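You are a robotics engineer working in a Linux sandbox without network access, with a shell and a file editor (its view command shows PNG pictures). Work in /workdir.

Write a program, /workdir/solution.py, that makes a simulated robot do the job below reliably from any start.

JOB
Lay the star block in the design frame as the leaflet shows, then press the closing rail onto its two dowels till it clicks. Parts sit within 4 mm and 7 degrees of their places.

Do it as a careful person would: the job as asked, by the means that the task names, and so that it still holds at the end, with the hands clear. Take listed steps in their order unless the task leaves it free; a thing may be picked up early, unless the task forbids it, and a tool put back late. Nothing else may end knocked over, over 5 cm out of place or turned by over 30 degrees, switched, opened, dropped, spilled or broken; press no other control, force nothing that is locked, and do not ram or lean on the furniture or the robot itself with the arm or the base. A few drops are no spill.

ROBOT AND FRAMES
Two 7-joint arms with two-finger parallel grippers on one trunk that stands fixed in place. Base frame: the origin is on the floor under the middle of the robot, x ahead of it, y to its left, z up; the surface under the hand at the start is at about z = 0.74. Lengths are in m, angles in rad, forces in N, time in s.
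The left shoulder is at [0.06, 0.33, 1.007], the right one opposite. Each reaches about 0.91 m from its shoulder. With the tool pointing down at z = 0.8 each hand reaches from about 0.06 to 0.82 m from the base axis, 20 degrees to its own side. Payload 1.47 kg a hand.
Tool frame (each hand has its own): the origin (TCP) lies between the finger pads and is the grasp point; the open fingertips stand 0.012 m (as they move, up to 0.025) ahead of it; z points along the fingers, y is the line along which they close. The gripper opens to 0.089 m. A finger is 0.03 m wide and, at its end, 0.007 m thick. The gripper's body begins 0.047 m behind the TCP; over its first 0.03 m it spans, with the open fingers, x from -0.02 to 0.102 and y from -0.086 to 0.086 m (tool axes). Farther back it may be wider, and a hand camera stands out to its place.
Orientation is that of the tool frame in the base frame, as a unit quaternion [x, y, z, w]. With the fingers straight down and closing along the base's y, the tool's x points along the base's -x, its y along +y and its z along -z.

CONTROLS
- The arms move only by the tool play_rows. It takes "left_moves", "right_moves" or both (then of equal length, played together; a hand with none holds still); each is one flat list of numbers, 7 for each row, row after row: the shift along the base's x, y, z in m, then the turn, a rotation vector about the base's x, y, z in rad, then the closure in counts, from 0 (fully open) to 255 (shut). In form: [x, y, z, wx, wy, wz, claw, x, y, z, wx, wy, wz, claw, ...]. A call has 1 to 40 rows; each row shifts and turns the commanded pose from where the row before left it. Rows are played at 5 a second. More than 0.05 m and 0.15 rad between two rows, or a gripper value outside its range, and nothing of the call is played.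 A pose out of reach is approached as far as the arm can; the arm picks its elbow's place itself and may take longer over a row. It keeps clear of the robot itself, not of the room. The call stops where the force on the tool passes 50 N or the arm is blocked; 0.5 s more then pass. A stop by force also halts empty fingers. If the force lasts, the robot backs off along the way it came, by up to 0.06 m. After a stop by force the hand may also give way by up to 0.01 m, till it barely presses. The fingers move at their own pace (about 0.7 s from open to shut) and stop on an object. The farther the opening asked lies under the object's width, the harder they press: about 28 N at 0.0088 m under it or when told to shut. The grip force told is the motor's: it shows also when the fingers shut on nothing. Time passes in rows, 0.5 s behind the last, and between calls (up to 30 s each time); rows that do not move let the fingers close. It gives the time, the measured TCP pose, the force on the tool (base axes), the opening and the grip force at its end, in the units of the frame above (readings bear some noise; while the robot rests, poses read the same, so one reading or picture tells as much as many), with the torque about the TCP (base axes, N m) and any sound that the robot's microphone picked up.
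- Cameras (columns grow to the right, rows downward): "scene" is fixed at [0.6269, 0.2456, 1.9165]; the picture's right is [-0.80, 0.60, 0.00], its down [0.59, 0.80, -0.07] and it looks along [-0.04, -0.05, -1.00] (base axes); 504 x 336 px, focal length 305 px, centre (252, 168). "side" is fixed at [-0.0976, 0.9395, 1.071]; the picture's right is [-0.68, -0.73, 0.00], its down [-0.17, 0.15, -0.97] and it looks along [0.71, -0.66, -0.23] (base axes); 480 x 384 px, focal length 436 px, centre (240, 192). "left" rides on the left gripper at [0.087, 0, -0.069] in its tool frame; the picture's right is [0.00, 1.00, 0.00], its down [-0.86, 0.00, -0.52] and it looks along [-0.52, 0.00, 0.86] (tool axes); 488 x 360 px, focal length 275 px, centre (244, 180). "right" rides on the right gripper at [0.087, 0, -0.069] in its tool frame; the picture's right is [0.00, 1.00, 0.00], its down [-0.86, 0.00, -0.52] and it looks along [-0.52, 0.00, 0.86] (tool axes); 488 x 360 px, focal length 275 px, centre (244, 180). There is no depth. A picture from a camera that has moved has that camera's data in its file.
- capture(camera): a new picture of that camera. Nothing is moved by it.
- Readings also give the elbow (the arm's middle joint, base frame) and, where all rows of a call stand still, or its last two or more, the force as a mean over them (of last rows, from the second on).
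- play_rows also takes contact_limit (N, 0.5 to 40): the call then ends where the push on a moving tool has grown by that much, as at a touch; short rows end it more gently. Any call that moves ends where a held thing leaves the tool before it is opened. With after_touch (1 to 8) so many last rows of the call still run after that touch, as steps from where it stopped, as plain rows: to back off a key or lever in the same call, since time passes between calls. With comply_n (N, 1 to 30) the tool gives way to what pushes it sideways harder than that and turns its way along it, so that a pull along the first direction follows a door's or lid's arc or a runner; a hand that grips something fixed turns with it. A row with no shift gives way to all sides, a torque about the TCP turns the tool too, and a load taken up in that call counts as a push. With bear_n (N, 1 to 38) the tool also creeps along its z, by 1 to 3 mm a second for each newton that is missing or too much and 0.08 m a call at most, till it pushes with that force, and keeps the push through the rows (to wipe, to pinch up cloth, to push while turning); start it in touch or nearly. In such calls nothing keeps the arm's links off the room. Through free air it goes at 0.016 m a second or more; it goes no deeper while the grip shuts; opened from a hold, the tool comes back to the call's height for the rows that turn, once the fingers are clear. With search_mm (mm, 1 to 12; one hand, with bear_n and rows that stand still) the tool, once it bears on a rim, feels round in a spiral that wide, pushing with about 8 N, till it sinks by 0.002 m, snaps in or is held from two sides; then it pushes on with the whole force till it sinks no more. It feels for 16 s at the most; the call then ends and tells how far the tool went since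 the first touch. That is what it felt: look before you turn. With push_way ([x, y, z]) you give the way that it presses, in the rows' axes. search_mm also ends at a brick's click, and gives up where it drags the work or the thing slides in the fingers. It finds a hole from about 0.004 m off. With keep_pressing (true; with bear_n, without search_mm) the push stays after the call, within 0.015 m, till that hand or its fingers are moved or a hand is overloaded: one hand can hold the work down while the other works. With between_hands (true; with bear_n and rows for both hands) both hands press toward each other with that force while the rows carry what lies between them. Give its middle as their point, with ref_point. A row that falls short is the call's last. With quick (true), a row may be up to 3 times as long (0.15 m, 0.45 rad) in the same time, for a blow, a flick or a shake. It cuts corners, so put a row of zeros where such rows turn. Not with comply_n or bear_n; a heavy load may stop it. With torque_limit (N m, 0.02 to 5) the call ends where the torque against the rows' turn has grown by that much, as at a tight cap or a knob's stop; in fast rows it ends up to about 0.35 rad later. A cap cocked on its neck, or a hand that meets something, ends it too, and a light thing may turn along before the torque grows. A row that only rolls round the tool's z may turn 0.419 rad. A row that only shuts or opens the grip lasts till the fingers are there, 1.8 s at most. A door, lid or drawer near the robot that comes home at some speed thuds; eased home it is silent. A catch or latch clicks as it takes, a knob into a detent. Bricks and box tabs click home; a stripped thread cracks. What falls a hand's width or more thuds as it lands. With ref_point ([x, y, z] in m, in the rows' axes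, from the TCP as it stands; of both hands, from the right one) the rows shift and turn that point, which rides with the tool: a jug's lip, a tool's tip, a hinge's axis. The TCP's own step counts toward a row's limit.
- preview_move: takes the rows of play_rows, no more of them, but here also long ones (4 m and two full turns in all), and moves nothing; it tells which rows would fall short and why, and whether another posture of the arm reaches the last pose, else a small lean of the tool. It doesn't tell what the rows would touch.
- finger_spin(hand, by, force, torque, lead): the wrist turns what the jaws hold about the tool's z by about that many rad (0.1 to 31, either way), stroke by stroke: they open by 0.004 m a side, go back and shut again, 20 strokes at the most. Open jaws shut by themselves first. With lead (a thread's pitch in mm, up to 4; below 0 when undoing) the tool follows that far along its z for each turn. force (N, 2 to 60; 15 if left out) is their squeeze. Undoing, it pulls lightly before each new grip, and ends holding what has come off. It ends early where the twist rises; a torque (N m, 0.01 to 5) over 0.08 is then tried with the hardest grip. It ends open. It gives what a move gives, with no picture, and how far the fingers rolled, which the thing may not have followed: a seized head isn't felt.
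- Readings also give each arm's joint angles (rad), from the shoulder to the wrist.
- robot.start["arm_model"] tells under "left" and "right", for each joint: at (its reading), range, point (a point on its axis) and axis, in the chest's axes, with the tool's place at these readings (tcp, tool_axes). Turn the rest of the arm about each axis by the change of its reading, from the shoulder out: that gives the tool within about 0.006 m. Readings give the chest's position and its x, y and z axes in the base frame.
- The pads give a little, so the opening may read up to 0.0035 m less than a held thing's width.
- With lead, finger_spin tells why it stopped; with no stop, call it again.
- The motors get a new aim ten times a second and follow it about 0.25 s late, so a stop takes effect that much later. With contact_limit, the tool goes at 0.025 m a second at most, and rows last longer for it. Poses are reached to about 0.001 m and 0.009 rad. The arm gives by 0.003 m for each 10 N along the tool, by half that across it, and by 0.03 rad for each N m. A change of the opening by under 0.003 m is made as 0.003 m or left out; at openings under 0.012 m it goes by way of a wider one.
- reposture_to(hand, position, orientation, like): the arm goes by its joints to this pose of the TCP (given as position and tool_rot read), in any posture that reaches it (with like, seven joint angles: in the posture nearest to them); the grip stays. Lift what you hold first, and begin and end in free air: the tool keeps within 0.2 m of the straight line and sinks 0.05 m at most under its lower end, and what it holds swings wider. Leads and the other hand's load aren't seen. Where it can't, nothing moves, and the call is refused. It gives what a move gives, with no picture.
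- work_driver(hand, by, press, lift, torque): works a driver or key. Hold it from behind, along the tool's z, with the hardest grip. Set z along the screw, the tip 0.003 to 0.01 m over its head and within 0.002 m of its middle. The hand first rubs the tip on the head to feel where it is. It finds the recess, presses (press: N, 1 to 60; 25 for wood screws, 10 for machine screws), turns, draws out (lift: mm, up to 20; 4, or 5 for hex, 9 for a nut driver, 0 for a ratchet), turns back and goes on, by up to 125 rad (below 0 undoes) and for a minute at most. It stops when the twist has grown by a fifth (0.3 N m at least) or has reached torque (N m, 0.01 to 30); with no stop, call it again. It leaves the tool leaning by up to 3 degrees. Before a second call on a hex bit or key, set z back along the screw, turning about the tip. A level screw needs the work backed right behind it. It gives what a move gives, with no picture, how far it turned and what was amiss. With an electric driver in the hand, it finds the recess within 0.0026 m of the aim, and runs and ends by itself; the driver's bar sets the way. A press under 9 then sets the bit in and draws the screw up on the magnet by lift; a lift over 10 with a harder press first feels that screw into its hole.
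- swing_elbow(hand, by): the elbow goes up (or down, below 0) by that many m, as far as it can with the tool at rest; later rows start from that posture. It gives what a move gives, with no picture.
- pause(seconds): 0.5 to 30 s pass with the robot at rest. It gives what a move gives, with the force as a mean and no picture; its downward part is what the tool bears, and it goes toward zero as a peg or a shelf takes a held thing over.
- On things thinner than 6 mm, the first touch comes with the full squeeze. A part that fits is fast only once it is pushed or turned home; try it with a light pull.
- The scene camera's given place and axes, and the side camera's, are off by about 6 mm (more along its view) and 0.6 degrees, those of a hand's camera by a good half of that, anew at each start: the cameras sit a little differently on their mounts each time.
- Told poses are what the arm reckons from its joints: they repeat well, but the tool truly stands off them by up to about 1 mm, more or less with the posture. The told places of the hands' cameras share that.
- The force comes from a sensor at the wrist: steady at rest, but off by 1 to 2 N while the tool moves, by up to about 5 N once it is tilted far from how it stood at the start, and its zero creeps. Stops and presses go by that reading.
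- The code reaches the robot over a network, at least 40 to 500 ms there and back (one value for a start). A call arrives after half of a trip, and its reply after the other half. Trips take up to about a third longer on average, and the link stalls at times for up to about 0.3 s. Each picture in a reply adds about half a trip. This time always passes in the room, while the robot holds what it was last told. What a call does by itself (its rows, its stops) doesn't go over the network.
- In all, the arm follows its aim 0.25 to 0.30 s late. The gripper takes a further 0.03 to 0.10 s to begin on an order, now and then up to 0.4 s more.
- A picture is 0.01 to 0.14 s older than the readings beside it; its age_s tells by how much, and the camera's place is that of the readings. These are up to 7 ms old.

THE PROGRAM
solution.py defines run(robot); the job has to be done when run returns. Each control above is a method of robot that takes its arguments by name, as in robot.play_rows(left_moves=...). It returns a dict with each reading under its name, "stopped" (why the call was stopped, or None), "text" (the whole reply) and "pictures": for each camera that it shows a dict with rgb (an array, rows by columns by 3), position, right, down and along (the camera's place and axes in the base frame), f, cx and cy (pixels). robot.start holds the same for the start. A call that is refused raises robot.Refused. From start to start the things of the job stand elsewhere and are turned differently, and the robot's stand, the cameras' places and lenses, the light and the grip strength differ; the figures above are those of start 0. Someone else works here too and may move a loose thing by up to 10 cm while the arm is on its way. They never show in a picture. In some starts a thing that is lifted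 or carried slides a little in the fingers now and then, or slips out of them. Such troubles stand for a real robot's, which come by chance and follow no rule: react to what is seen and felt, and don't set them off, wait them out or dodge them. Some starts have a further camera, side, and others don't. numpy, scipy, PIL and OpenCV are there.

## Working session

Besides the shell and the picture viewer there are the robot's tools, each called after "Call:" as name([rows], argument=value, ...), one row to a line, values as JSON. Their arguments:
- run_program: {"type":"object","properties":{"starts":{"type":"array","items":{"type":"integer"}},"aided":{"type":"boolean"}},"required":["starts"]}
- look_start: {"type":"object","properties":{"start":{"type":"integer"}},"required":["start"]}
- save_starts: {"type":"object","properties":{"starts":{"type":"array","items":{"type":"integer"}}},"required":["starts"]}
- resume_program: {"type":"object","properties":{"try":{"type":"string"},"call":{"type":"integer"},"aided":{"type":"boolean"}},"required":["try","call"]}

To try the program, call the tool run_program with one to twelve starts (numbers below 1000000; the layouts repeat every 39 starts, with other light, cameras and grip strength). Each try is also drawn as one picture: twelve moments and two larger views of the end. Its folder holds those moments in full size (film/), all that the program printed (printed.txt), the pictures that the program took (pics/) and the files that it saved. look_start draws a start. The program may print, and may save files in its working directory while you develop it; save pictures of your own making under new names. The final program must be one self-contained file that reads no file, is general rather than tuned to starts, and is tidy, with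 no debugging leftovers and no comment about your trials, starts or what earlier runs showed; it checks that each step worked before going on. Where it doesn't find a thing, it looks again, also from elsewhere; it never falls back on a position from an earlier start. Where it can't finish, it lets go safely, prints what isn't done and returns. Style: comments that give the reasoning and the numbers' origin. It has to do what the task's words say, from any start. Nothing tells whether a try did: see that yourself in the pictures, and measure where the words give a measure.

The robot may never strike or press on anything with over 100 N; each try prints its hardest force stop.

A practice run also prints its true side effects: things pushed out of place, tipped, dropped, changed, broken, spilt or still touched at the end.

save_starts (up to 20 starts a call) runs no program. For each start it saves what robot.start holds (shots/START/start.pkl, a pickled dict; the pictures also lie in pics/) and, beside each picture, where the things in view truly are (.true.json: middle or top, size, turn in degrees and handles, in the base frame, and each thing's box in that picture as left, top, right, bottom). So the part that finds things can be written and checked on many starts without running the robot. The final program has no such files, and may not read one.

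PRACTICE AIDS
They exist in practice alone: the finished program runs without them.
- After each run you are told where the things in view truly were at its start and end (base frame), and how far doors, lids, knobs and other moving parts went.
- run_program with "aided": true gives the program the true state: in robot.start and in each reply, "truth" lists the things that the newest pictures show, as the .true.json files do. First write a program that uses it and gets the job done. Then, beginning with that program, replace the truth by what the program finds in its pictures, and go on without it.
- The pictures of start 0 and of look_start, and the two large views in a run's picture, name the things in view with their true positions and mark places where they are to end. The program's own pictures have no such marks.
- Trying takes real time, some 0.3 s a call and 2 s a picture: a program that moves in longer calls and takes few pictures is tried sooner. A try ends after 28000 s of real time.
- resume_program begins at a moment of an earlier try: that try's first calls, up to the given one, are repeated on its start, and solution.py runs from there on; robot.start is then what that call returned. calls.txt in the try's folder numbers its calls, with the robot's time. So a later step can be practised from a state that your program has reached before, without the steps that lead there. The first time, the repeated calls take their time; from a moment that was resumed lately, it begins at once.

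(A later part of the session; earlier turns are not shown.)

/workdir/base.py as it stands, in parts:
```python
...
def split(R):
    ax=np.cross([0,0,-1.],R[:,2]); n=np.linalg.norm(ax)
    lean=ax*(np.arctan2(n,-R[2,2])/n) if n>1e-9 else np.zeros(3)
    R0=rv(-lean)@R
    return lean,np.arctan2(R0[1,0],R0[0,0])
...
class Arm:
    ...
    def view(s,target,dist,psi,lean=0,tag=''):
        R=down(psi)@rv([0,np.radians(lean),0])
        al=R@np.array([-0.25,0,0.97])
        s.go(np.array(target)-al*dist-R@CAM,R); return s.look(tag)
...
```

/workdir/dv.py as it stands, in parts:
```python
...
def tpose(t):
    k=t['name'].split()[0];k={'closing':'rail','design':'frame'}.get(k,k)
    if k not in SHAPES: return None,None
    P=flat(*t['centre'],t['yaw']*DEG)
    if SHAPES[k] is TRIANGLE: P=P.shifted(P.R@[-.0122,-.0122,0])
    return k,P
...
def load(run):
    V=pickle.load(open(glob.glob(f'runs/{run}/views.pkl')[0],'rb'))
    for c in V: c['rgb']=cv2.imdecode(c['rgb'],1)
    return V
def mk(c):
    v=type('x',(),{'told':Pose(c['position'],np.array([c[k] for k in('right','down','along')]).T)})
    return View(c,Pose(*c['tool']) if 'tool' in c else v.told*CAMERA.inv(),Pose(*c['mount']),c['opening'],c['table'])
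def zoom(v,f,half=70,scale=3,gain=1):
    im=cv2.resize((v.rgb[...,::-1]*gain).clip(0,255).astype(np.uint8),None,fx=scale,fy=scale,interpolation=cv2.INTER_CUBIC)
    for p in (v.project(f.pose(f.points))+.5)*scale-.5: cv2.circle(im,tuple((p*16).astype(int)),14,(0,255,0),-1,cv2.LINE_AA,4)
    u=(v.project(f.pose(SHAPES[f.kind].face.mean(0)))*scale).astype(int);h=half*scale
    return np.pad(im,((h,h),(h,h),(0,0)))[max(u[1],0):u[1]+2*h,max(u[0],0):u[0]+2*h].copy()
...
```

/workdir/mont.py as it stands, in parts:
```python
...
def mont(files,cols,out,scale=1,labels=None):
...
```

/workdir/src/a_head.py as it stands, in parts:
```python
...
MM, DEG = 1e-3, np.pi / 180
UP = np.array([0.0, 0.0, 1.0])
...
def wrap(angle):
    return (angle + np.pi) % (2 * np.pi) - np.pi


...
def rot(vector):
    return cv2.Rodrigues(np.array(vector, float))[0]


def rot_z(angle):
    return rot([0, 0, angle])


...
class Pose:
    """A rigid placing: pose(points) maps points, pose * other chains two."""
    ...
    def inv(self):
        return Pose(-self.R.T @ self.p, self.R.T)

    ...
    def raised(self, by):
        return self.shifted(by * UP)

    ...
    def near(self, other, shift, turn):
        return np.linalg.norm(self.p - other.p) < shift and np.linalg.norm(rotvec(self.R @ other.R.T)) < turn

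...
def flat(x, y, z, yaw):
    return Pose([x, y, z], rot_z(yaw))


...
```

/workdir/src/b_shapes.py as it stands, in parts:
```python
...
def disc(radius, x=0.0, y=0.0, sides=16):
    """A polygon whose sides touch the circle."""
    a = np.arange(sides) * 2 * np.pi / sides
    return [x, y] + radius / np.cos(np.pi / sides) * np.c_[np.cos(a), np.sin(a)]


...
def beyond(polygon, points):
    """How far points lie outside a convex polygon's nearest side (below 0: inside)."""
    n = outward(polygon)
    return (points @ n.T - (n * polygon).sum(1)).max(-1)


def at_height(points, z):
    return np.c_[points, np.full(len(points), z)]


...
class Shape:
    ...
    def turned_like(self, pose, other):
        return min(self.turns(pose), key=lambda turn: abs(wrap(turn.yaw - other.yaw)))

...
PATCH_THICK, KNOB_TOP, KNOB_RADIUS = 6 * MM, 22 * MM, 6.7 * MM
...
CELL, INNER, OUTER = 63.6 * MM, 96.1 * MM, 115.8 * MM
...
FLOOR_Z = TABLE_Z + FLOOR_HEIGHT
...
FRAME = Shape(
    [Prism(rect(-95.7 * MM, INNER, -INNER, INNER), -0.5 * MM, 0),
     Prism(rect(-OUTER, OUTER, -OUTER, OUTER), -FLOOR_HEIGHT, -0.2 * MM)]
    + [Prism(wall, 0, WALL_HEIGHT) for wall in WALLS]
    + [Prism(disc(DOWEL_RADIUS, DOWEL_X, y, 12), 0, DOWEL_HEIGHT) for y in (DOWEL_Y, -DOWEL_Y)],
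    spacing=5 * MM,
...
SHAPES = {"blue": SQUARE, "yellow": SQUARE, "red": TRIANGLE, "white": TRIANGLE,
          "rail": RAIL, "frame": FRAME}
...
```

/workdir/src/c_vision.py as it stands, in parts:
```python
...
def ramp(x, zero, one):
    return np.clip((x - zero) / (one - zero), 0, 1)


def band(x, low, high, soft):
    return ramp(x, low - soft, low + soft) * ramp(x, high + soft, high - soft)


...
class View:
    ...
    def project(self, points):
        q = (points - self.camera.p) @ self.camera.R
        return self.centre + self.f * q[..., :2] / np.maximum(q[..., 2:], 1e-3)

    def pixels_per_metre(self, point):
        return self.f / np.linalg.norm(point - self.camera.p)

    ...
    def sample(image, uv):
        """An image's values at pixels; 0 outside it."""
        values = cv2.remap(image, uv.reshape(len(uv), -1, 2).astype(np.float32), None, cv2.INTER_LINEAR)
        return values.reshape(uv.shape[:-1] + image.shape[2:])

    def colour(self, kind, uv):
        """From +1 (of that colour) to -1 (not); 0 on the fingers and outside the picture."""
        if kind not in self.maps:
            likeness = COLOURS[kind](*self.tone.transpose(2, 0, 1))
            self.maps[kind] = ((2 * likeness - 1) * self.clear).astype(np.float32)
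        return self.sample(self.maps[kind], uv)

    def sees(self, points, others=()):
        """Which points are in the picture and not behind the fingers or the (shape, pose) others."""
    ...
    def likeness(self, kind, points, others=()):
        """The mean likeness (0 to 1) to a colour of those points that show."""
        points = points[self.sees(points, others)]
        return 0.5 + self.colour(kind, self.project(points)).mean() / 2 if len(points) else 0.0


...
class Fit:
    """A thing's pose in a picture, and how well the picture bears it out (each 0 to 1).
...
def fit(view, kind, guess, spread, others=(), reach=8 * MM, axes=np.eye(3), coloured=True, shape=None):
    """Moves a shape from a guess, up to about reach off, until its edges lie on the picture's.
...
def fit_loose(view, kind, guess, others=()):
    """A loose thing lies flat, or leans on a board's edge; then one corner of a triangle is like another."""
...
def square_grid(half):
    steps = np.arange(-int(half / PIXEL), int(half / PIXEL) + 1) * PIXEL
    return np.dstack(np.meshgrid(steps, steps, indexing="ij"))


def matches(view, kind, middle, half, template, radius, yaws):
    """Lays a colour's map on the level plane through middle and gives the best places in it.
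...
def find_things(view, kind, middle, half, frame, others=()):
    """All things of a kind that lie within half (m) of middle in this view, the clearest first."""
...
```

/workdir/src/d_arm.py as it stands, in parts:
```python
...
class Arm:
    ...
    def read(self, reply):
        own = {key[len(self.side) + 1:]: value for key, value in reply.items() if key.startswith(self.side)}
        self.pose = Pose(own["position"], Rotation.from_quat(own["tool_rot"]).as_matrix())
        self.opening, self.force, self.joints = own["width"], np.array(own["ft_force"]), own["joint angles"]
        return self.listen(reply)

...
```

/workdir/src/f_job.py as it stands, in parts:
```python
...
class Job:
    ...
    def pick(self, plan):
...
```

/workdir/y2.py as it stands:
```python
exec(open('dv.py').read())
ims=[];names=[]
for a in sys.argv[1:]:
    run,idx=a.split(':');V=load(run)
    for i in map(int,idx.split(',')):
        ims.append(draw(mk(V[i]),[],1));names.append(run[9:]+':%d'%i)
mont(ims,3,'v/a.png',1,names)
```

```bash
cd /workdir && cat /tmp/y8.out; for r in 41 62; do echo == $r; grep -n FAULT runs/030_start$r/log.txt; done; awk '/FAULT drop/{n++} n==2' runs/030_start41/log.txt | grep -v "CHECK.*True\|fit blue\|fit red\|fit white\|fit yel\|fit frame\|park" | cut -c1-220 | head -60
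```

```text
016_start45 62:miss
016_start48 0:miss
016_start54 1:miss 2:miss
016_start58 33:miss
017_start70 1:miss
025_start94 64:miss
[(('blue', 'hit'), 327), (('blue', 'miss'), 3), (('rail', 'hit'), 175), (('rail', 'miss'), 7), (('red', 'hit'), 232), (('red', 'miss'), 5), (('white', 'hit'), 206), (('white', 'miss'), 3), (('yellow', 'hit'), 110)] [0.69  0.79  0.948]
== 41
290: 288.9 FAULT drop over the frame
414: 395.5 FAULT lean
565: 522.2 FAULT drop over the frame
== 62
284: 270.4 FAULT drop over the frame
406: 363.1 FAULT lean
780: 630.9 FAULT drop over the frame
 522.2 FAULT drop over the frame
 525.2   grip w 0.0 [0.3 0.4 0.4]
 525.2 SETBACK injected drop
 525.2 FREE
 528.3   move right [637.  -37.7 912.9] y74.3 t25.1 err [ 0.1 -0.1 -0.2] 0.0 w 6.1
 528.3   look 96 right
 528.3      find_things [blue [545.5 -43.8 761.9] y-0.4 t0.4 sup 0.95 out 0.90 col 0.95 mark 1.00 share 0.91 n 97, blue [546.5  84.1 760.9] y0.2 t0.7 sup 0.87 out 0.97 col 0.95 mark 1.00 share 0.91 n 76, blue [672.7  84.
 528.3      find_things [red [622.   70.5 765.1] y89.8 t4.2 sup 0.86 out 1.00 col 0.99 mark 1.00 share 0.84 n 81, red [595.7 -31.1 760. ] y-90.4 t0.4 sup 0.89 out 0.93 col 0.99 mark 1.00 share 0.80 n 70]
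 528.3      find_things [white [685.3  32.8 761.5] y180.0 t0.4 sup 0.94 out 0.96 col 0.99 mark 1.00 share 0.84 n 81, white [596.6  97.8 759.6] y-89.7 t0.3 sup 0.87 out 0.97 col 0.99 mark 1.00 share 0.80 n 63]
 528.3 INSPECT
 534.0   move right [ 330. -560. 1050.] y-40.4 t0.0 err [-0.9 -0.1  1.6] 0.3 w 6.1
 541.8   move left [578.3  36.1 923.9] y-29.5 t20.0 err [-0.2 -0.3  0.3] 0.2 w 88.3
 541.8   look 97 left
 541.8      find_frame frame [606.5  18.1 758.9] y0.2 t0.6 sup 0.74 out 0.00 col 0.01 mark 0.00 share 0.12 n 259
 541.8      find_things [blue [544.8 -45.5 761.7] y0.2 t0.3 sup 0.94 out 1.00 col 0.96 mark 1.00 share 0.92 n 92, blue [671.   82.5 760.3] y0.3 t0.1 sup 0.92 out 1.00 col 0.95 mark 1.00 share 0.91 n 97, blue [545.1  82.2
 541.8      find_things [red [595.  -32.5 759.3] y-89.9 t0.4 sup 0.89 out 0.94 col 0.99 mark 1.00 share 0.64 n 65, red [620.5  69.6 763.6] y90.0 t4.9 sup 0.81 out 0.99 col 1.00 mark 1.00 share 0.84 n 81]
 541.8      find_things [white [683.7  31.9 761.1] y-179.5 t0.3 sup 0.95 out 0.96 col 0.99 mark 1.00 share 0.83 n 85, white [621.5 -59.6 760.3] y90.1 t2.6 sup 0.84 out 1.00 col 1.00 mark 1.00 share 0.76 n 59, white [595.
 541.8 LAY 11 red loose rw
 541.8 SETBACK no red part is to be seen within reach
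 541.8 FREE
 548.7   move left [ 297.5  300.3 1073.8] y-7.1 t31.0 err [-0.3  0.   0.1] 0.3 w 0.0
 548.7   look 98 left
 551.7   move left [ 396.6  616.4 1073.8] y40.4 t31.0 err [0.1 0.7 0.1] 0.5 w 0.0
 551.7   look 99 left
 554.4   move left [ 598.9  451.8 1073.8] y12.7 t31.0 err [-0.1 -1.5 -0.1] 0.4 w 0.0
 554.4   look 100 left
 557.3   move left [ 330.  560. 1050.] y40.4 t0.0 err [-0.3  0.1  0.1] 0.3 w 0.0
 560.4   move right [ 307.5 -190.6 1073.8] y29.4 t31.0 err [-1.  -0.2 -0.8] 0.2 w 0.0
 560.4   look 101 right
 563.5   move right [ 631.2 -136.6 1073.8] y18.7 t31.0 err [ 0.6  0.2 -0.2] 0.2 w 0.0
 563.5   look 102 right
 563.5      find_frame frame [609.2  15.3 756.5] y-0.1 t0.4 sup 0.69 out 0.00 col 0.00 mark 0.00 share 0.10 n 127
 563.5      find_frame frame [608.6  93.9 758.3] y-2.5 t0.1 sup 0.26 out 0.00 col 0.31 mark 0.00 share 0.11 n 195
 563.5      find_frame frame [611.3  19.6 758.1] y-0.5 t0.4 sup 0.80 out 0.00 col 0.00 mark 0.00 share 0.05 n 112
 563.5      find_frame frame [608.2  21.3 757.9] y-0.3 t0.6 sup 0.80 out 0.00 col 0.00 mark 0.00 share 0.12 n 291
 563.5      find_things [blue [544.5 -44.3 761.9] y2.5 t2.2 sup 0.89 out 0.83 col 0.98 mark 0.98 share 0.64 n 66, blue [545.7  83.4 761.4] y0.6 t1.6 sup 0.81 out 0.85 col 0.98 mark 0.89 share 0.88 n 70]
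 563.5      find_things [white [596.5  96.8 762.8] y-90.0 t7.4 sup 0.85 out 0.92 col 0.97 mark 0.98 share 0.61 n 48]
 563.5      find_things [rail [724.8 304.9 742.2] y90.1 t1.5 sup 0.95 out 1.00 col 1.00 mark 1.00 share 1.00 n 70]
 563.5      find_things [blue [546.  -44.9 761.8] y0.2 t1.7 sup 0.76 out 1.00 col 0.98 mark 0.99 share 0.81 n 73]
 563.5      find_things [white [ 391.4 -409.5  743.9] y172.3 t2.2 sup 0.84 out 0.96 col 0.99 mark 1.00 share 1.00 n 85]
 563.5      find_things [blue [545.8 -43.9 761.5] y-0.5 t0.9 sup 0.87 out 0.96 col 0.99 mark 0.94 share 0.92 n 93, blue [674.1  82.8 762.7] y-0.2 t2.8 sup 0.84 out 0.93 col 0.99 mark 1.00 share 0.91 n 95, blue [548.   83
 563.5      find_things [red [623.8  72.2 763.1] y87.9 t6.6 sup 0.77 out 0.98 col 1.00 mark 1.00 share 0.81 n 82, red [596.9 -31.5 762.6] y-90.4 t4.2 sup 0.68 out 0.94 col 1.00 mark 0.99 share 0.84 n 81]
 563.5      find_things [white [686.9  32.8 762.1] y179.7 t2.5 sup 0.89 out 0.96 col 0.99 mark 1.00 share 0.82 n 82, white [623.8 -58.6 764.8] y90.2 t2.1 sup 0.83 out 0.89 col 0.98 mark 1.00 share 0.86 n 81, white [598.4
 563.5      find_things [rail [727.4 288.2 744.6] y89.1 t2.4 sup 0.91 out 0.83 col 1.00 mark 0.76 share 0.49 n 39]
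 563.5 SURVEY frame [607.9  19.  759.6] y0.2 t0.0 leaflet [758.  -11.6 740.6] y0.2 t0.0 wr
 563.5 INSPECT
 584.9   move right [ 330. -560. 1050.] y-40.4 t0.0 err [-0.5 -0.2 -0.3] 0.3 w 0.0
 588.9   move left [578.3  35.8 923.9] y-29.6 t20.0 err [ 0.8 -0.5  0.1] 0.3 w 88.8
 588.9   look 103 left
 588.9      find_frame frame [606.3  18.4 758.8] y0.1 t0.5 sup 0.73 out 0.00 col 0.00 mark 0.00 share 0.13 n 257
 588.9   CHECK 3 False 
 593.5   move left [582.3  -2.9 923.9] y40.5 t20.0 err [0.4 0.8 0.7] 0.2 w 88.8
 593.5   look 104 left
 593.5      find_frame frame [606.5  18.3 758.6] y0.2 t0.6 sup 0.78 out 0.00 col 0.00 mark 0.00 share 0.12 n 269
 593.5      find_things [blue [671.   82.6 760.3] y0.3 t0.5 sup 0.96 out 1.00 col 0.94 mark 1.00 share 0.92 n 92, blue [544.1 -46.1 759.9] y-0.0 t0.6 sup 0.91 out 1.00 col 0.97 mark 1.00 share 0.90 n 73, blue [545.8  81.
 593.5      find_things [red [595.2 -32.2 760.1] y-90.1 t1.5 sup 0.89 out 0.96 col 1.00 mark 1.00 share 0.80 n 77, red [620.   69.3 765. ] y90.3 t3.6 sup 0.84 out 0.99 col 1.00 mark 1.00 share 0.86 n 81]
 593.5      find_things [white [683.9  32.  760.6] y-179.5 t0.4 sup 0.95 out 0.98 col 0.99 mark 1.00 share 0.83 n 83]
 593.5 LAY 11 red loose wr
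 593.5 SETBACK no red part is to be seen within reach
 593.5 FREE
```

```bash
cd /workdir && awk '/FAULT drop/{n++} n==2' runs/030_start62/log.txt | grep " look \|INSPECT\|SETBACK" | head -12 | tr '\n' ';'; for r in 46 49 60; do echo; echo $r; awk '/FAULT drop/{n++} n==2' runs/030_start$r/log.txt | grep " look \|INSPECT\|SETBACK" | head -8 | tr '\n' ';'; done; python3 y2.py 030_start41:96,97,104
```

```text
 633.3 SETBACK injected drop; 636.3   look 128 right; 636.3 INSPECT; 648.7   look 129 left; 653.2   look 130 left; 659.2   look 131 left; 659.2 SETBACK no red part is to be seen within reach; 666.6   look 132 left; 674.8   look 133 left; 677.1   look 134 left; 682.6   look 135 right; 685.4   look 136 right;
46
 649.7 SETBACK injected drop; 652.3   look 127 right; 652.3 INSPECT; 662.9   look 128 left; 667.0   look 129 left; 672.9   look 130 left; 681.2   look 131 left; 693.2   look 132 right;
49
 567.2 SETBACK injected drop; 570.2   look 103 right; 570.2 INSPECT; 584.4   look 104 left; 588.5   look 105 left; 594.2   look 106 left; 600.4   look 107 left; 600.4 SETBACK no yellow part is to be seen within reach;
60
 734.5 SETBACK injected drop; 737.3   look 131 right; 737.3 INSPECT; 751.9   look 132 left; 756.7   look 133 left; 762.8   look 134 left; 769.5   look 135 left; 769.5 SETBACK no yellow part is to be seen within reach;
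```

View /workdir/v/a.png

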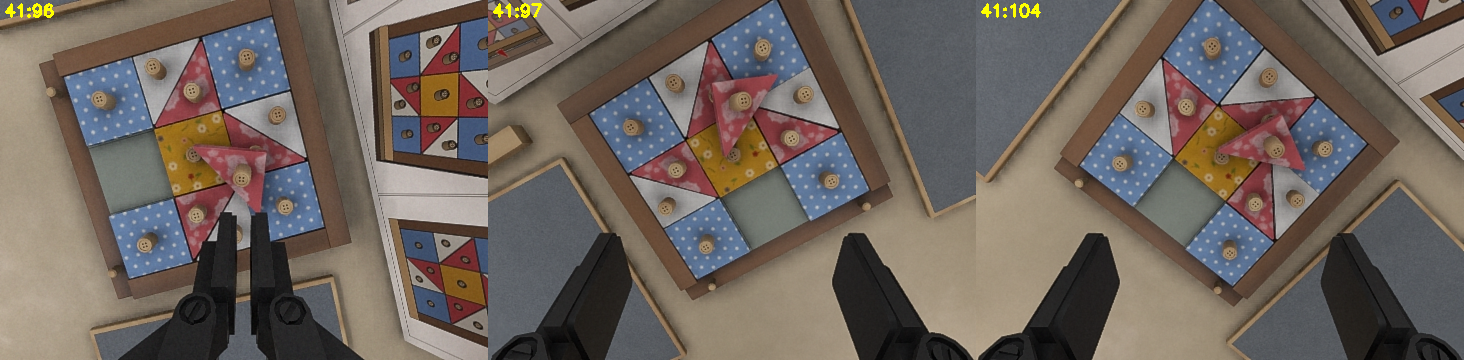

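```bash
cd /workdir && cat > y13.py <<'E'
import glob,re,numpy as np
arr=lambda s:[np.array(x.split(),float) for x in re.findall(r'\[([^\]]*)\]',s)]
n=0
for f in sorted(glob.glob('runs/*/log.txt')):
    L=open(f).read().splitlines();F=None;pick=None;n+=1
    for i,l in enumerate(L):
        if 'SURVEY' in l: F=arr(l)[0]
        if 'PICK' in l: pick=l
        if 'SETBACK' in l and ('left the tool' in l or 'slipped' in l) and F is not None and pick:
            st=[m for m in L[i-2:i] if 'STOP' in m]
            if not st: st=[m for m in L[:i] if ' move ' in m][-1:]
            try: p=arr(st[-1])[-1 if 'STOP' in st[-1] else 0]
            except Exception as e: print('?',st);continue
            a=arr(pick)
            print(f[5:-8].ljust(12),pick.split()[2].ljust(6),'from pick %4.0f to goal %4.0f frame-rel'%(np.linalg.norm((p-a[0])[:2]),np.linalg.norm((p-a[1])[:2])),(p-F).round(),'OVER' if np.abs(p-F)[:2].max()<115 else '', 't+%.0f'%(float(l.split()[0])-float(pick.split()[0])))
print(n)
E
python3 y13.py
```

```text
010_start1   red    from pick    2 to goal  194 frame-rel [16. 53. 72.] OVER t+14
013_start0   rail   from pick   32 to goal  680 frame-rel [256. 306.  56.]  t+9
013_start8   blue   from pick  230 to goal  116 frame-rel [-42. 175.  70.]  t+10
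015_start16  red    from pick  269 to goal  137 frame-rel [ -79. -173.   69.]  t+11
016_start49  blue   from pick    1 to goal  310 frame-rel [-266.  167.   70.]  t+9
017_start61  rail   from pick   36 to goal  439 frame-rel [236. 291.  70.]  t+8
017_start62  red    from pick   63 to goal  381 frame-rel [ 132. -314.   72.]  t+10
017_start63  white  from pick  322 to goal   38 frame-rel [-36.  38.  71.] OVER t+15
017_start63  rail   from pick   98 to goal  236 frame-rel [  8. 196.  67.]  t+14
017_start71  blue   from pick  128 to goal  184 frame-rel [-198.   50.   72.]  t+11
025_start75  white  from pick   71 to goal  165 frame-rel [  36. -146.   69.]  t+13
030_start62  blue   from pick  229 to goal  274 frame-rel [-165.  205.   72.]  t+11
75
```

```bash
cd /workdir && cat > y14.py <<'E'
# collect views with a stray on top of the laid patches
exec(open('dv.py').read())
import re
S=[]
for f in sorted(glob.glob('runs/030*')):
    run=f[5:];V=load(run);L=open(f+'/log.txt').read().splitlines()
    last=None;cnt=0
    for i,c in enumerate(V):
        if c['load'] or not c['truth']: continue
        T=[(*tpose(t),t) for t in c['truth']]
        Fr=[P for k,P,t in T if k=='frame']
        if not Fr: continue
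        F=flat(*Fr[0].p[:2],FLOOR_Z,Fr[0].yaw+np.pi/2)
        st=[(k,P,t) for k,P,t in T if k in('red','white','blue','yellow') and P.p[2]>.7735 and np.abs(F.inv()(P.p)[:2]).max()<.12]
        if not st: continue
        key=(st[0][0],tuple(np.round(st[0][2]['centre'],2)))
        cnt=cnt+1 if key==last else 0;last=key
        if cnt>14: continue
        laid=[(k,flat(*P.p[:2],FLOOR_Z,P.yaw)) for k,P,t in T if k in('red','white','blue','yellow') and P.p[2]<=.7735 and np.abs(F.inv()(P.p)[:2]).max()<.1]
        v=mk(c);k,P,t=st[0]
        if v.sees(P.raised(-.011)(SHAPES[k].face)).mean()<.8 or v.camera.p[2]>1.05: continue
        S.append(dict(run=run,i=i,c=c,F=(F.p,F.R),laid=[(k,P.p,P.R) for k,P in laid],kind=k,P=(P.p,P.R),key=key))
        print(run,i,k,(P.p*1e3).round(),round(P.yaw/DEG),len(laid),'cam z %.0f'%(v.camera.p[2]*1e3))
pickle.dump(S,open('/tmp/strays.pkl','wb'))
E
python3 y14.py | awk '{k=$1" "$3" "$4$5$6; a[k]=a[k]" "$2} END{for(k in a)print k,a[k]}' | sort
```

```text
030_start41 red [645.-6.786.]  96 97 103 104 110
030_start41 white [655.-87.787.]  54 55 56 57
030_start41 yellow [614.19.774.]  73 74 75 76
030_start43 white [614.72.778.]  53 54 55 56 57 58 59
030_start43 yellow [583.152.774.]  92 93 94 95
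030_start46 red [587.42.791.]  127 128 129 130 131 132 133 134
030_start46 white [668.-52.793.]  53 54 55 56 57 58
030_start46 yellow [592.14.774.]  90 91 92 93 94 95
030_start49 red [563.82.790.]  103 104 105 106 107 113 114
030_start49 white [632.47.779.]  54 55 56 57
030_start49 yellow [542.72.774.]  73 74 75 76
030_start60 red [562.64.776.]  131 132 133 134 135 141 142 143 144 145
030_start60 white [612.14.777.]  52 53 54 55 56 57
030_start60 yellow [578.78.774.]  89 90 91 92 93 94
030_start62 red [576.-4.787.]  128 129 130 131 137 138
030_start62 white [700.-27.779.]  54 55 56 57
030_start62 yellow [608.17.774.]  73 74 75 76
```

```bash
cd /workdir && cat > y15.py <<'E'
exec(open('dv.py').read())
import copy
from collections import defaultdict
S=pickle.load(open('/tmp/strays.pkl','rb'))
def test(finder,show=False):
    R=defaultdict(list);tot=0;fp=0;t0=time.time();ims=[];names=[]
    for s in S:
        v=mk(s['c']);F=Pose(*s['F']);laid=[(k,Pose(p,R_)) for k,p,R_ in s['laid']];kind=s['kind'];P=Pose(*s['P'])
        others=[(FRAME,F.raised(-MM))]+[(SHAPES[k],p.raised(-MM)) for k,p in laid]
        fs=finder(v,kind,F,laid,others);sh=SHAPES[kind]
        fs=[f for f in fs if not any(k==kind and np.linalg.norm(v.project(p(sh.pivot))-v.project(f.pose(sh.pivot)))<.014*v.pixels_per_metre(p.p) for k,p in laid)]
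        ok=[f for f in fs if np.linalg.norm((f.pose(.011*UP)-P.p)[:2])<.012 and abs(wrap(sh.turned_like(f.pose,P).yaw-P.yaw))<15*DEG]
        fp+=len(fs)-len(ok);tot+=bool(ok)
        R[s['run'][9:],kind].append(('%d/%d'%((ok[0].pose(.011*UP)[2]-P.p[2])*1e3,ok[0].pose.tilt/DEG) if ok else '-')+'!'*(len(fs)-len(ok)))
    for k,r in R.items(): print(*k,*r)
    print('hits',tot,'of',len(S),'fp',fp,'time %.1f'%((time.time()-t0)/len(S)))
if __name__=='__main__':
    test(lambda v,kind,F,laid,others: find_things(v,kind,F.p,.2,F,others))
E
python3 y15.py
```

```text
41 white 1/17 -2/16 1/17 -1/17
41 yellow 0/7 0/7 2/7 2/7
41 red - - - - -
43 white 4/1! 0/2 0/3! 0/2 1/2! 1/2! 1/2!
43 yellow 1/7 1/7 1/7 0/6
46 white -17/23 -10/30 -6/33 -7/33 -6/36 -11/33
46 yellow 0/7 1/6 1/7 1/6 1/7 0/6
46 red -7/30 - -16/19 - -! - - -5/31
49 white 2/2 0/3 3/3 1/3
49 yellow 0/6 1/7 2/7 0/6
49 red - - - - - - -!
60 white 2/0 1/0 0/0 1/0 0/0 0/0
60 yellow 1/7 1/6 1/7 2/6 0/7 0/7
60 red 1/40 - 0/32 0/30 - - 1/32 8/37 6/30 3/40
62 white 3/0 -1/0 2/0 -
62 yellow 0/6 1/6 2/7 1/6
62 red - - - - - -
hits 68 of 95 fp 7 time 0.6
```

```bash
cd /workdir && cat > y16.py <<'E'
__name__='x'
exec(open('y15.py').read())
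def blind(v,kind,poses,grow=1):
    v.colour(kind,np.zeros((1,2)));w=copy.copy(v);m=np.zeros(v.clear.shape,np.uint8)
    for p in poses: cv2.fillConvexPoly(m,cv2.convexHull(v.project(p(SHAPES[kind].prisms[0].corners)).round().astype(np.int32)),1)
    m=cv2.dilate(m,np.ones((2*grow+1,)*2))
    w.maps={**v.maps,kind:np.where(m>0,np.minimum(v.maps[kind],0),v.maps[kind]).astype(np.float32)};return w
def finder(v,kind,F,laid,others,lift=LIFT if 'LIFT' in globals() else .01):
    w=blind(v,kind,[p for k,p in laid if k==kind]);shape=SHAPES[kind]
    def template(points):
        out = beyond(shape.outline, points)
        return ramp(out, 0, -2 * MM), band(out, 3 * MM, 9 * MM, MM)
    yaws = np.arange(0, 360 / shape.symmetry,10) * DEG
    places=[p.raised(-shape.top) for p in matches(w,kind,F.p+(lift+shape.top)*UP,.13,template,shape.radius+.012,yaws)]
    places=[p for p in places if v.likeness(kind,p(shape.face))>.55]
    fits=[fit_loose(w if MASKFIT else v,kind,p,others) for p in places[:3]]
    for f in fits: f.colour=Fit(v,kind,shape,f.pose,others).colour
    if DBG: print(fits)
    return sorted(filter(plausible,fits),key=lambda f:-f.score)[:1]
DBG=0
for MASKFIT in (0,1): test(finder)
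E
python3 y16.py
```

```text
41 white 1/17 -1/16 1/17 0/17
41 yellow 0/7 1/7 2/7 2/7
41 red - - - - -
43 white 5/2 2/2 - 2/2 2/1 1/2 1/2
43 yellow 1/6 1/6 1/7 0/6
46 white - - - - - -6/35
46 yellow 0/7 1/6 2/7 1/6 1/7 0/7
46 red - - - - -3/30 -4/31 - -
49 white 3/3 2/3 3/3 2/3
49 yellow 0/6 1/6 2/7 0/6
49 red - - - - - - -
60 white 3/0 2/0 1/0 3/0 2/0 0/0
60 yellow 1/7 1/6 2/7 2/6 1/7 0/6
60 red - - - - 11/36 - - - - -
62 white 4/0 0/0 - 2/0
62 yellow 0/6 1/6 2/7 2/6
62 red - - - - - -
hits 55 of 95 fp 0 time 0.3
41 white 1/17 -1/16 1/17 0/17
41 yellow 0/7 1/7 2/7 2/7
41 red - - - 5/19 -
43 white 5/2 2/2 2/3 2/2 2/1 1/2 1/2
43 yellow 1/6 1/6 1/7 0/6
46 white - - -4/34 - -4/36 -6/35
46 yellow 0/7 1/6 2/7 1/6 1/7 0/7
46 red - - - - -3/30 -4/31 - -
49 white 3/3 2/3 4/3 2/3
49 yellow 0/6 1/6 2/7 0/6
49 red - - - - -3/29 - -
60 white 3/0 2/0 1/0 3/0 2/0 0/0
60 yellow 1/7 1/6 2/7 2/6 1/7 0/6
60 red - - - - - - 5/33 - - -
62 white 4/0 0/0 3/0 2/0
62 yellow 0/6 1/6 2/7 2/6
62 red 0/26 - -2/24 - - -2/23
hits 64 of 95 fp 0 time 0.3
```

```bash
cd /workdir && cat > y17.py <<'E'
__name__='x'
exec(open('y15.py').read())
def buttons(v,F,laid):
    """points on a level plane whose sight lines meet a button that is not a laid one"""
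    z=FLOOR_Z+KNOB_TOP+.012
    P=F(at_height(np.mgrid[-OUTER:OUTER:.7*MM,-OUTER:OUTER:.7*MM].reshape(2,-1).T,KNOB_TOP+.012));n=int(len(P)**.5+.5)
    uv=v.project(P).reshape(n,n,2);wood=v.colour('knob',uv);light=v.sample(v.tone,uv)[...,2]
    a=cv2.GaussianBlur(wood,(0,0),4);d=cv2.GaussianBlur(light,(0,0),4)-cv2.GaussianBlur(light,(0,0),2)
    out=[]
    sc=d*(a>.5)
    for ij in np.argwhere((sc>.015)&(sc==cv2.dilate(sc,np.ones((15,15))))):
        p=P.reshape(n,n,3)[tuple(ij)]
        out.append((sc[tuple(ij)],p,min(np.linalg.norm(v.project(q(KNOB_TOP*UP))-v.project(p))/v.pixels_per_metre(p) for k,q in laid)))
    return out
ims=[];names=[]
for s in S:
    if s['kind']!='red': continue
    v=mk(s['c']);F=Pose(*s['F']);laid=[(k,Pose(p,R_)) for k,p,R_ in s['laid']]
    im=cv2.resize(v.rgb[...,::-1].astype(np.uint8),None,fx=2,fy=2)
    for sc,p,d in buttons(v,F,laid):
        cv2.circle(im,tuple((v.project(p)*2).astype(int)),3,(0,255,0) if d>.005 else (255,0,0),-1)
    u=(v.project(Pose(*s['P']).p)*2).astype(int);h=110
    ims.append(np.pad(im,((h,h),(h,h),(0,0)))[u[1]:u[1]+2*h,u[0]:u[0]+2*h]);names.append(s['run'][9:]+':%d'%s['i'])
mont(ims,8,'v/a.png',1,names)
E
python3 y17.py
```

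```text
(no output)
```

View /workdir/v/a.png

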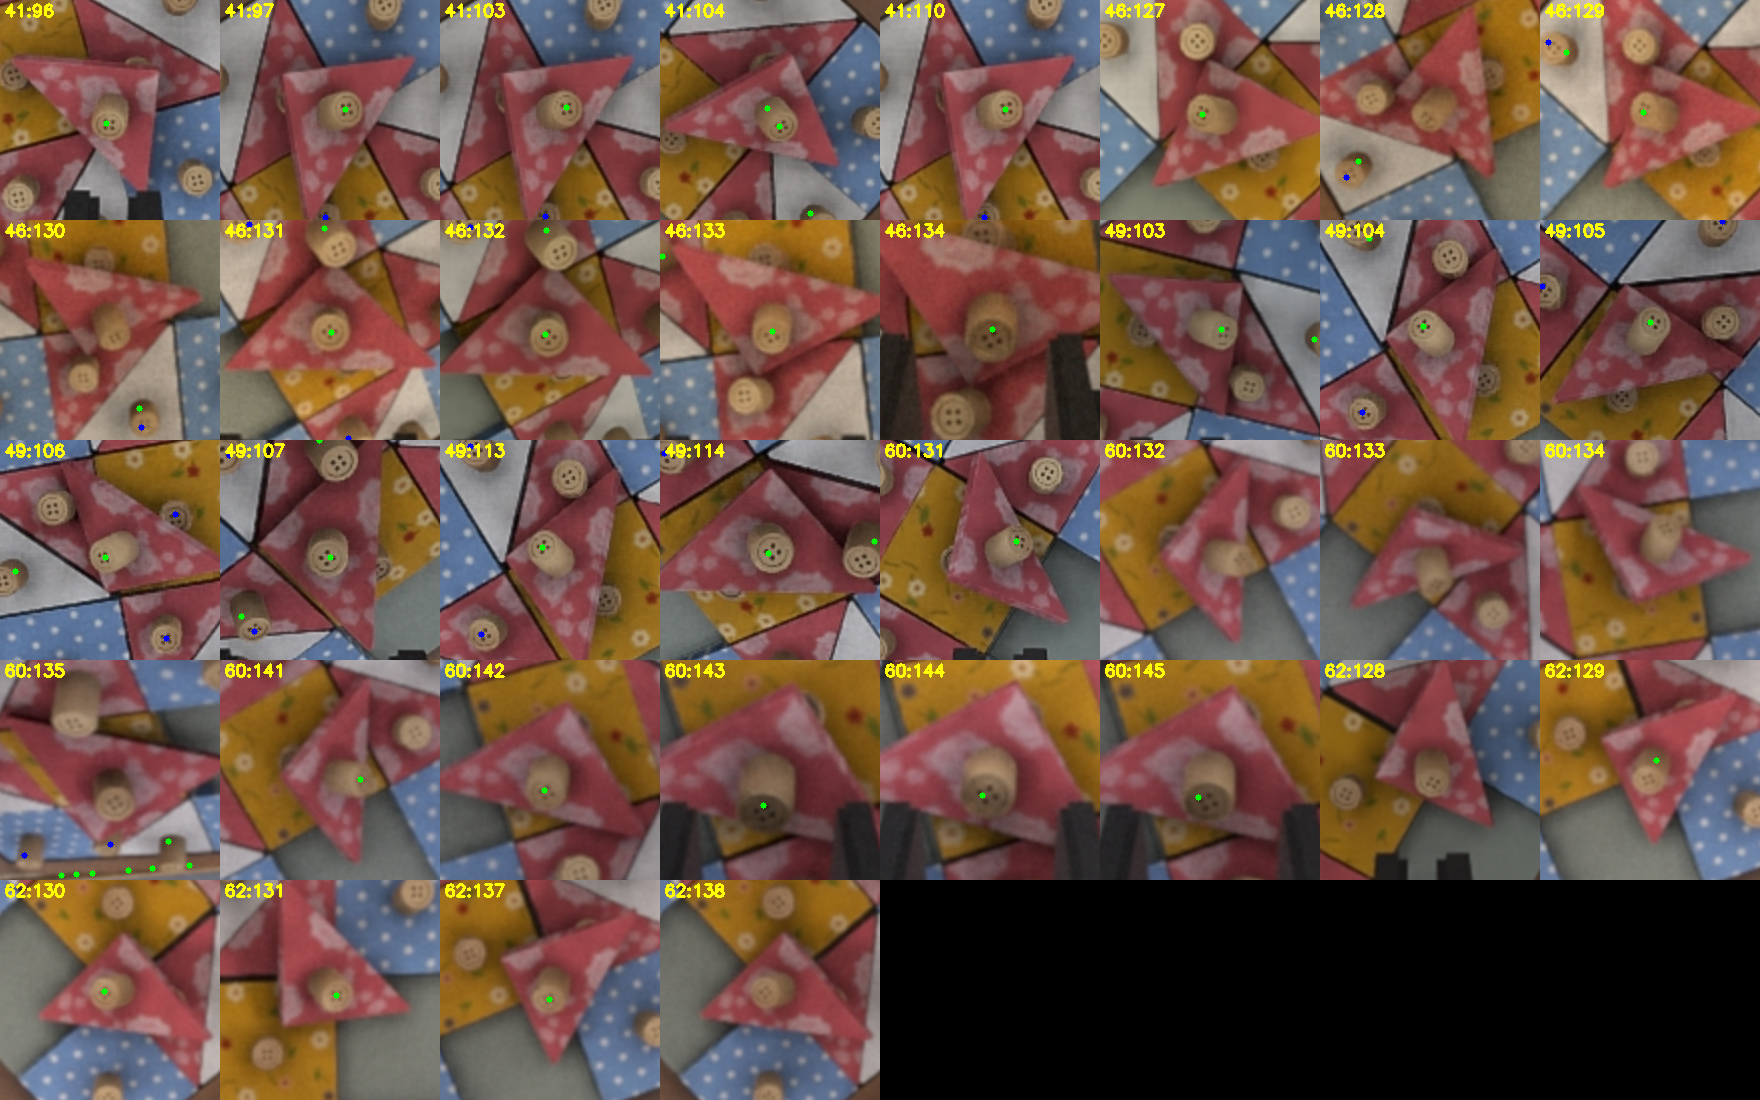

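```bash
cd /workdir && cat > y18.py <<'E'
__name__='x'
exec(open('y15.py').read())
def blind(v,kind,poses,grow=1):
    v.colour(kind,np.zeros((1,2)));w=copy.copy(v);m=np.zeros(v.clear.shape,np.uint8)
    for p in poses: cv2.fillConvexPoly(m,cv2.convexHull(v.project(p(SHAPES[kind].prisms[0].corners)).round().astype(np.int32)),1)
    m=cv2.dilate(m,np.ones((2*grow+1,)*2))
    w.maps={**v.maps,kind:np.where(m>0,np.minimum(v.maps[kind],0),v.maps[kind]).astype(np.float32)};return w
MID=14*MM*UP
def knobs(v,F,laid):
    z=FLOOR_Z+.026
    xy=square_grid(.12)+F.p[:2]
    P=at_height(xy.reshape(-1,2),z).reshape(xy.shape[:2]+(3,))
    a=cv2.GaussianBlur(v.colour('knob',v.project(P)),(0,0),2.5)
    out=[]
    for ij in np.argwhere((a>-.1)&(a==cv2.dilate(a,np.ones((7,7))))):
        p=P[tuple(ij)]
        if np.abs(F.inv()(p)[:2]).max()<OUTER and min(np.linalg.norm(v.project(q(MID))-v.project(p))/v.pixels_per_metre(p) for k,q in laid)>.008: out.append(p)
    return out
TILTS=[np.zeros(3)]+[t*DEG*np.array([np.cos(a),np.sin(a),0]) for t in (15,28,40) for a in np.arange(12)*np.pi/6]
ATT=np.array([rot(t)@rot_z(y) for t in TILTS for y in np.arange(0,360,8)*DEG])
def finder(v,kind,F,laid,others):
    w=blind(v,kind,[p for k,p in laid if k==kind]);shape=SHAPES[kind];out=[]
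    sel=shape.on_body&(shape.rise<0);pts,nrm=shape.points[sel][::2],shape.normals[sel][::2]
    for p in knobs(v,F,laid):
        if v.likeness(kind,p+at_height(disc(.012),-.006))<.4: continue
        def look(view,k,points): return view.colour(k,v.project(p+(points-MID)@ATT.transpose(0,2,1))).mean(1)
        sc=look(v,kind,pts-2*MM*nrm)-look(w,kind,pts+3*MM*nrm-3*MM*UP)+KW*look(v,'knob',np.r_[at_height(disc(5*MM,sides=8),KNOB_TOP),at_height(disc(5*MM,sides=8),PATCH_THICK)])
        G=[]
        for i in np.argsort(-sc)[:200]:
            g=Pose(p-ATT[i]@MID,ATT[i])
            if not any(g.near(h,1,15*DEG) for h in G): G.append(g)
            if len(G)==NG: break
        f=max((fit(w,kind,g,(30,30,8,10,10,30),others,REACH) for g in G),key=lambda f:f.score)
        f.colour=Fit(v,kind,shape,f.pose,others).colour;out.append(f)
        if SHOW: ims.append(zoom(v,f,55,2));names.append('%.2f %.2f %.2f %d'%(f.support,f.outline,f.colour,f.pose.tilt/DEG))
    return sorted(filter(plausible,out),key=lambda f:-f.score)[:1]
ims=[];names=[]
KW,NG,REACH,SHOW=.5,4,4*MM,1
if sys.argv[0]=='y18.py':
    S=[s for s in S if s['kind']=='red']
    test(finder);mont(ims,8,'v/a.png',1,names)
E
python3 y18.py
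```

```text
41 red 6/19 5/19 7/20 6/19 5/19
46 red -1/32 1/21 -2/33 - -2/30 - -1/30 -5/31
49 red -3/28 -3/28 0/28 -3/29 -7/33 -3/29 -3/27
60 red - - - - 9/40 - 9/34 - 12/38 10/37
62 red 0/25 0/25 0/25 0/25 0/25 0/25
hits 28 of 36 fp 0 time 0.2
```

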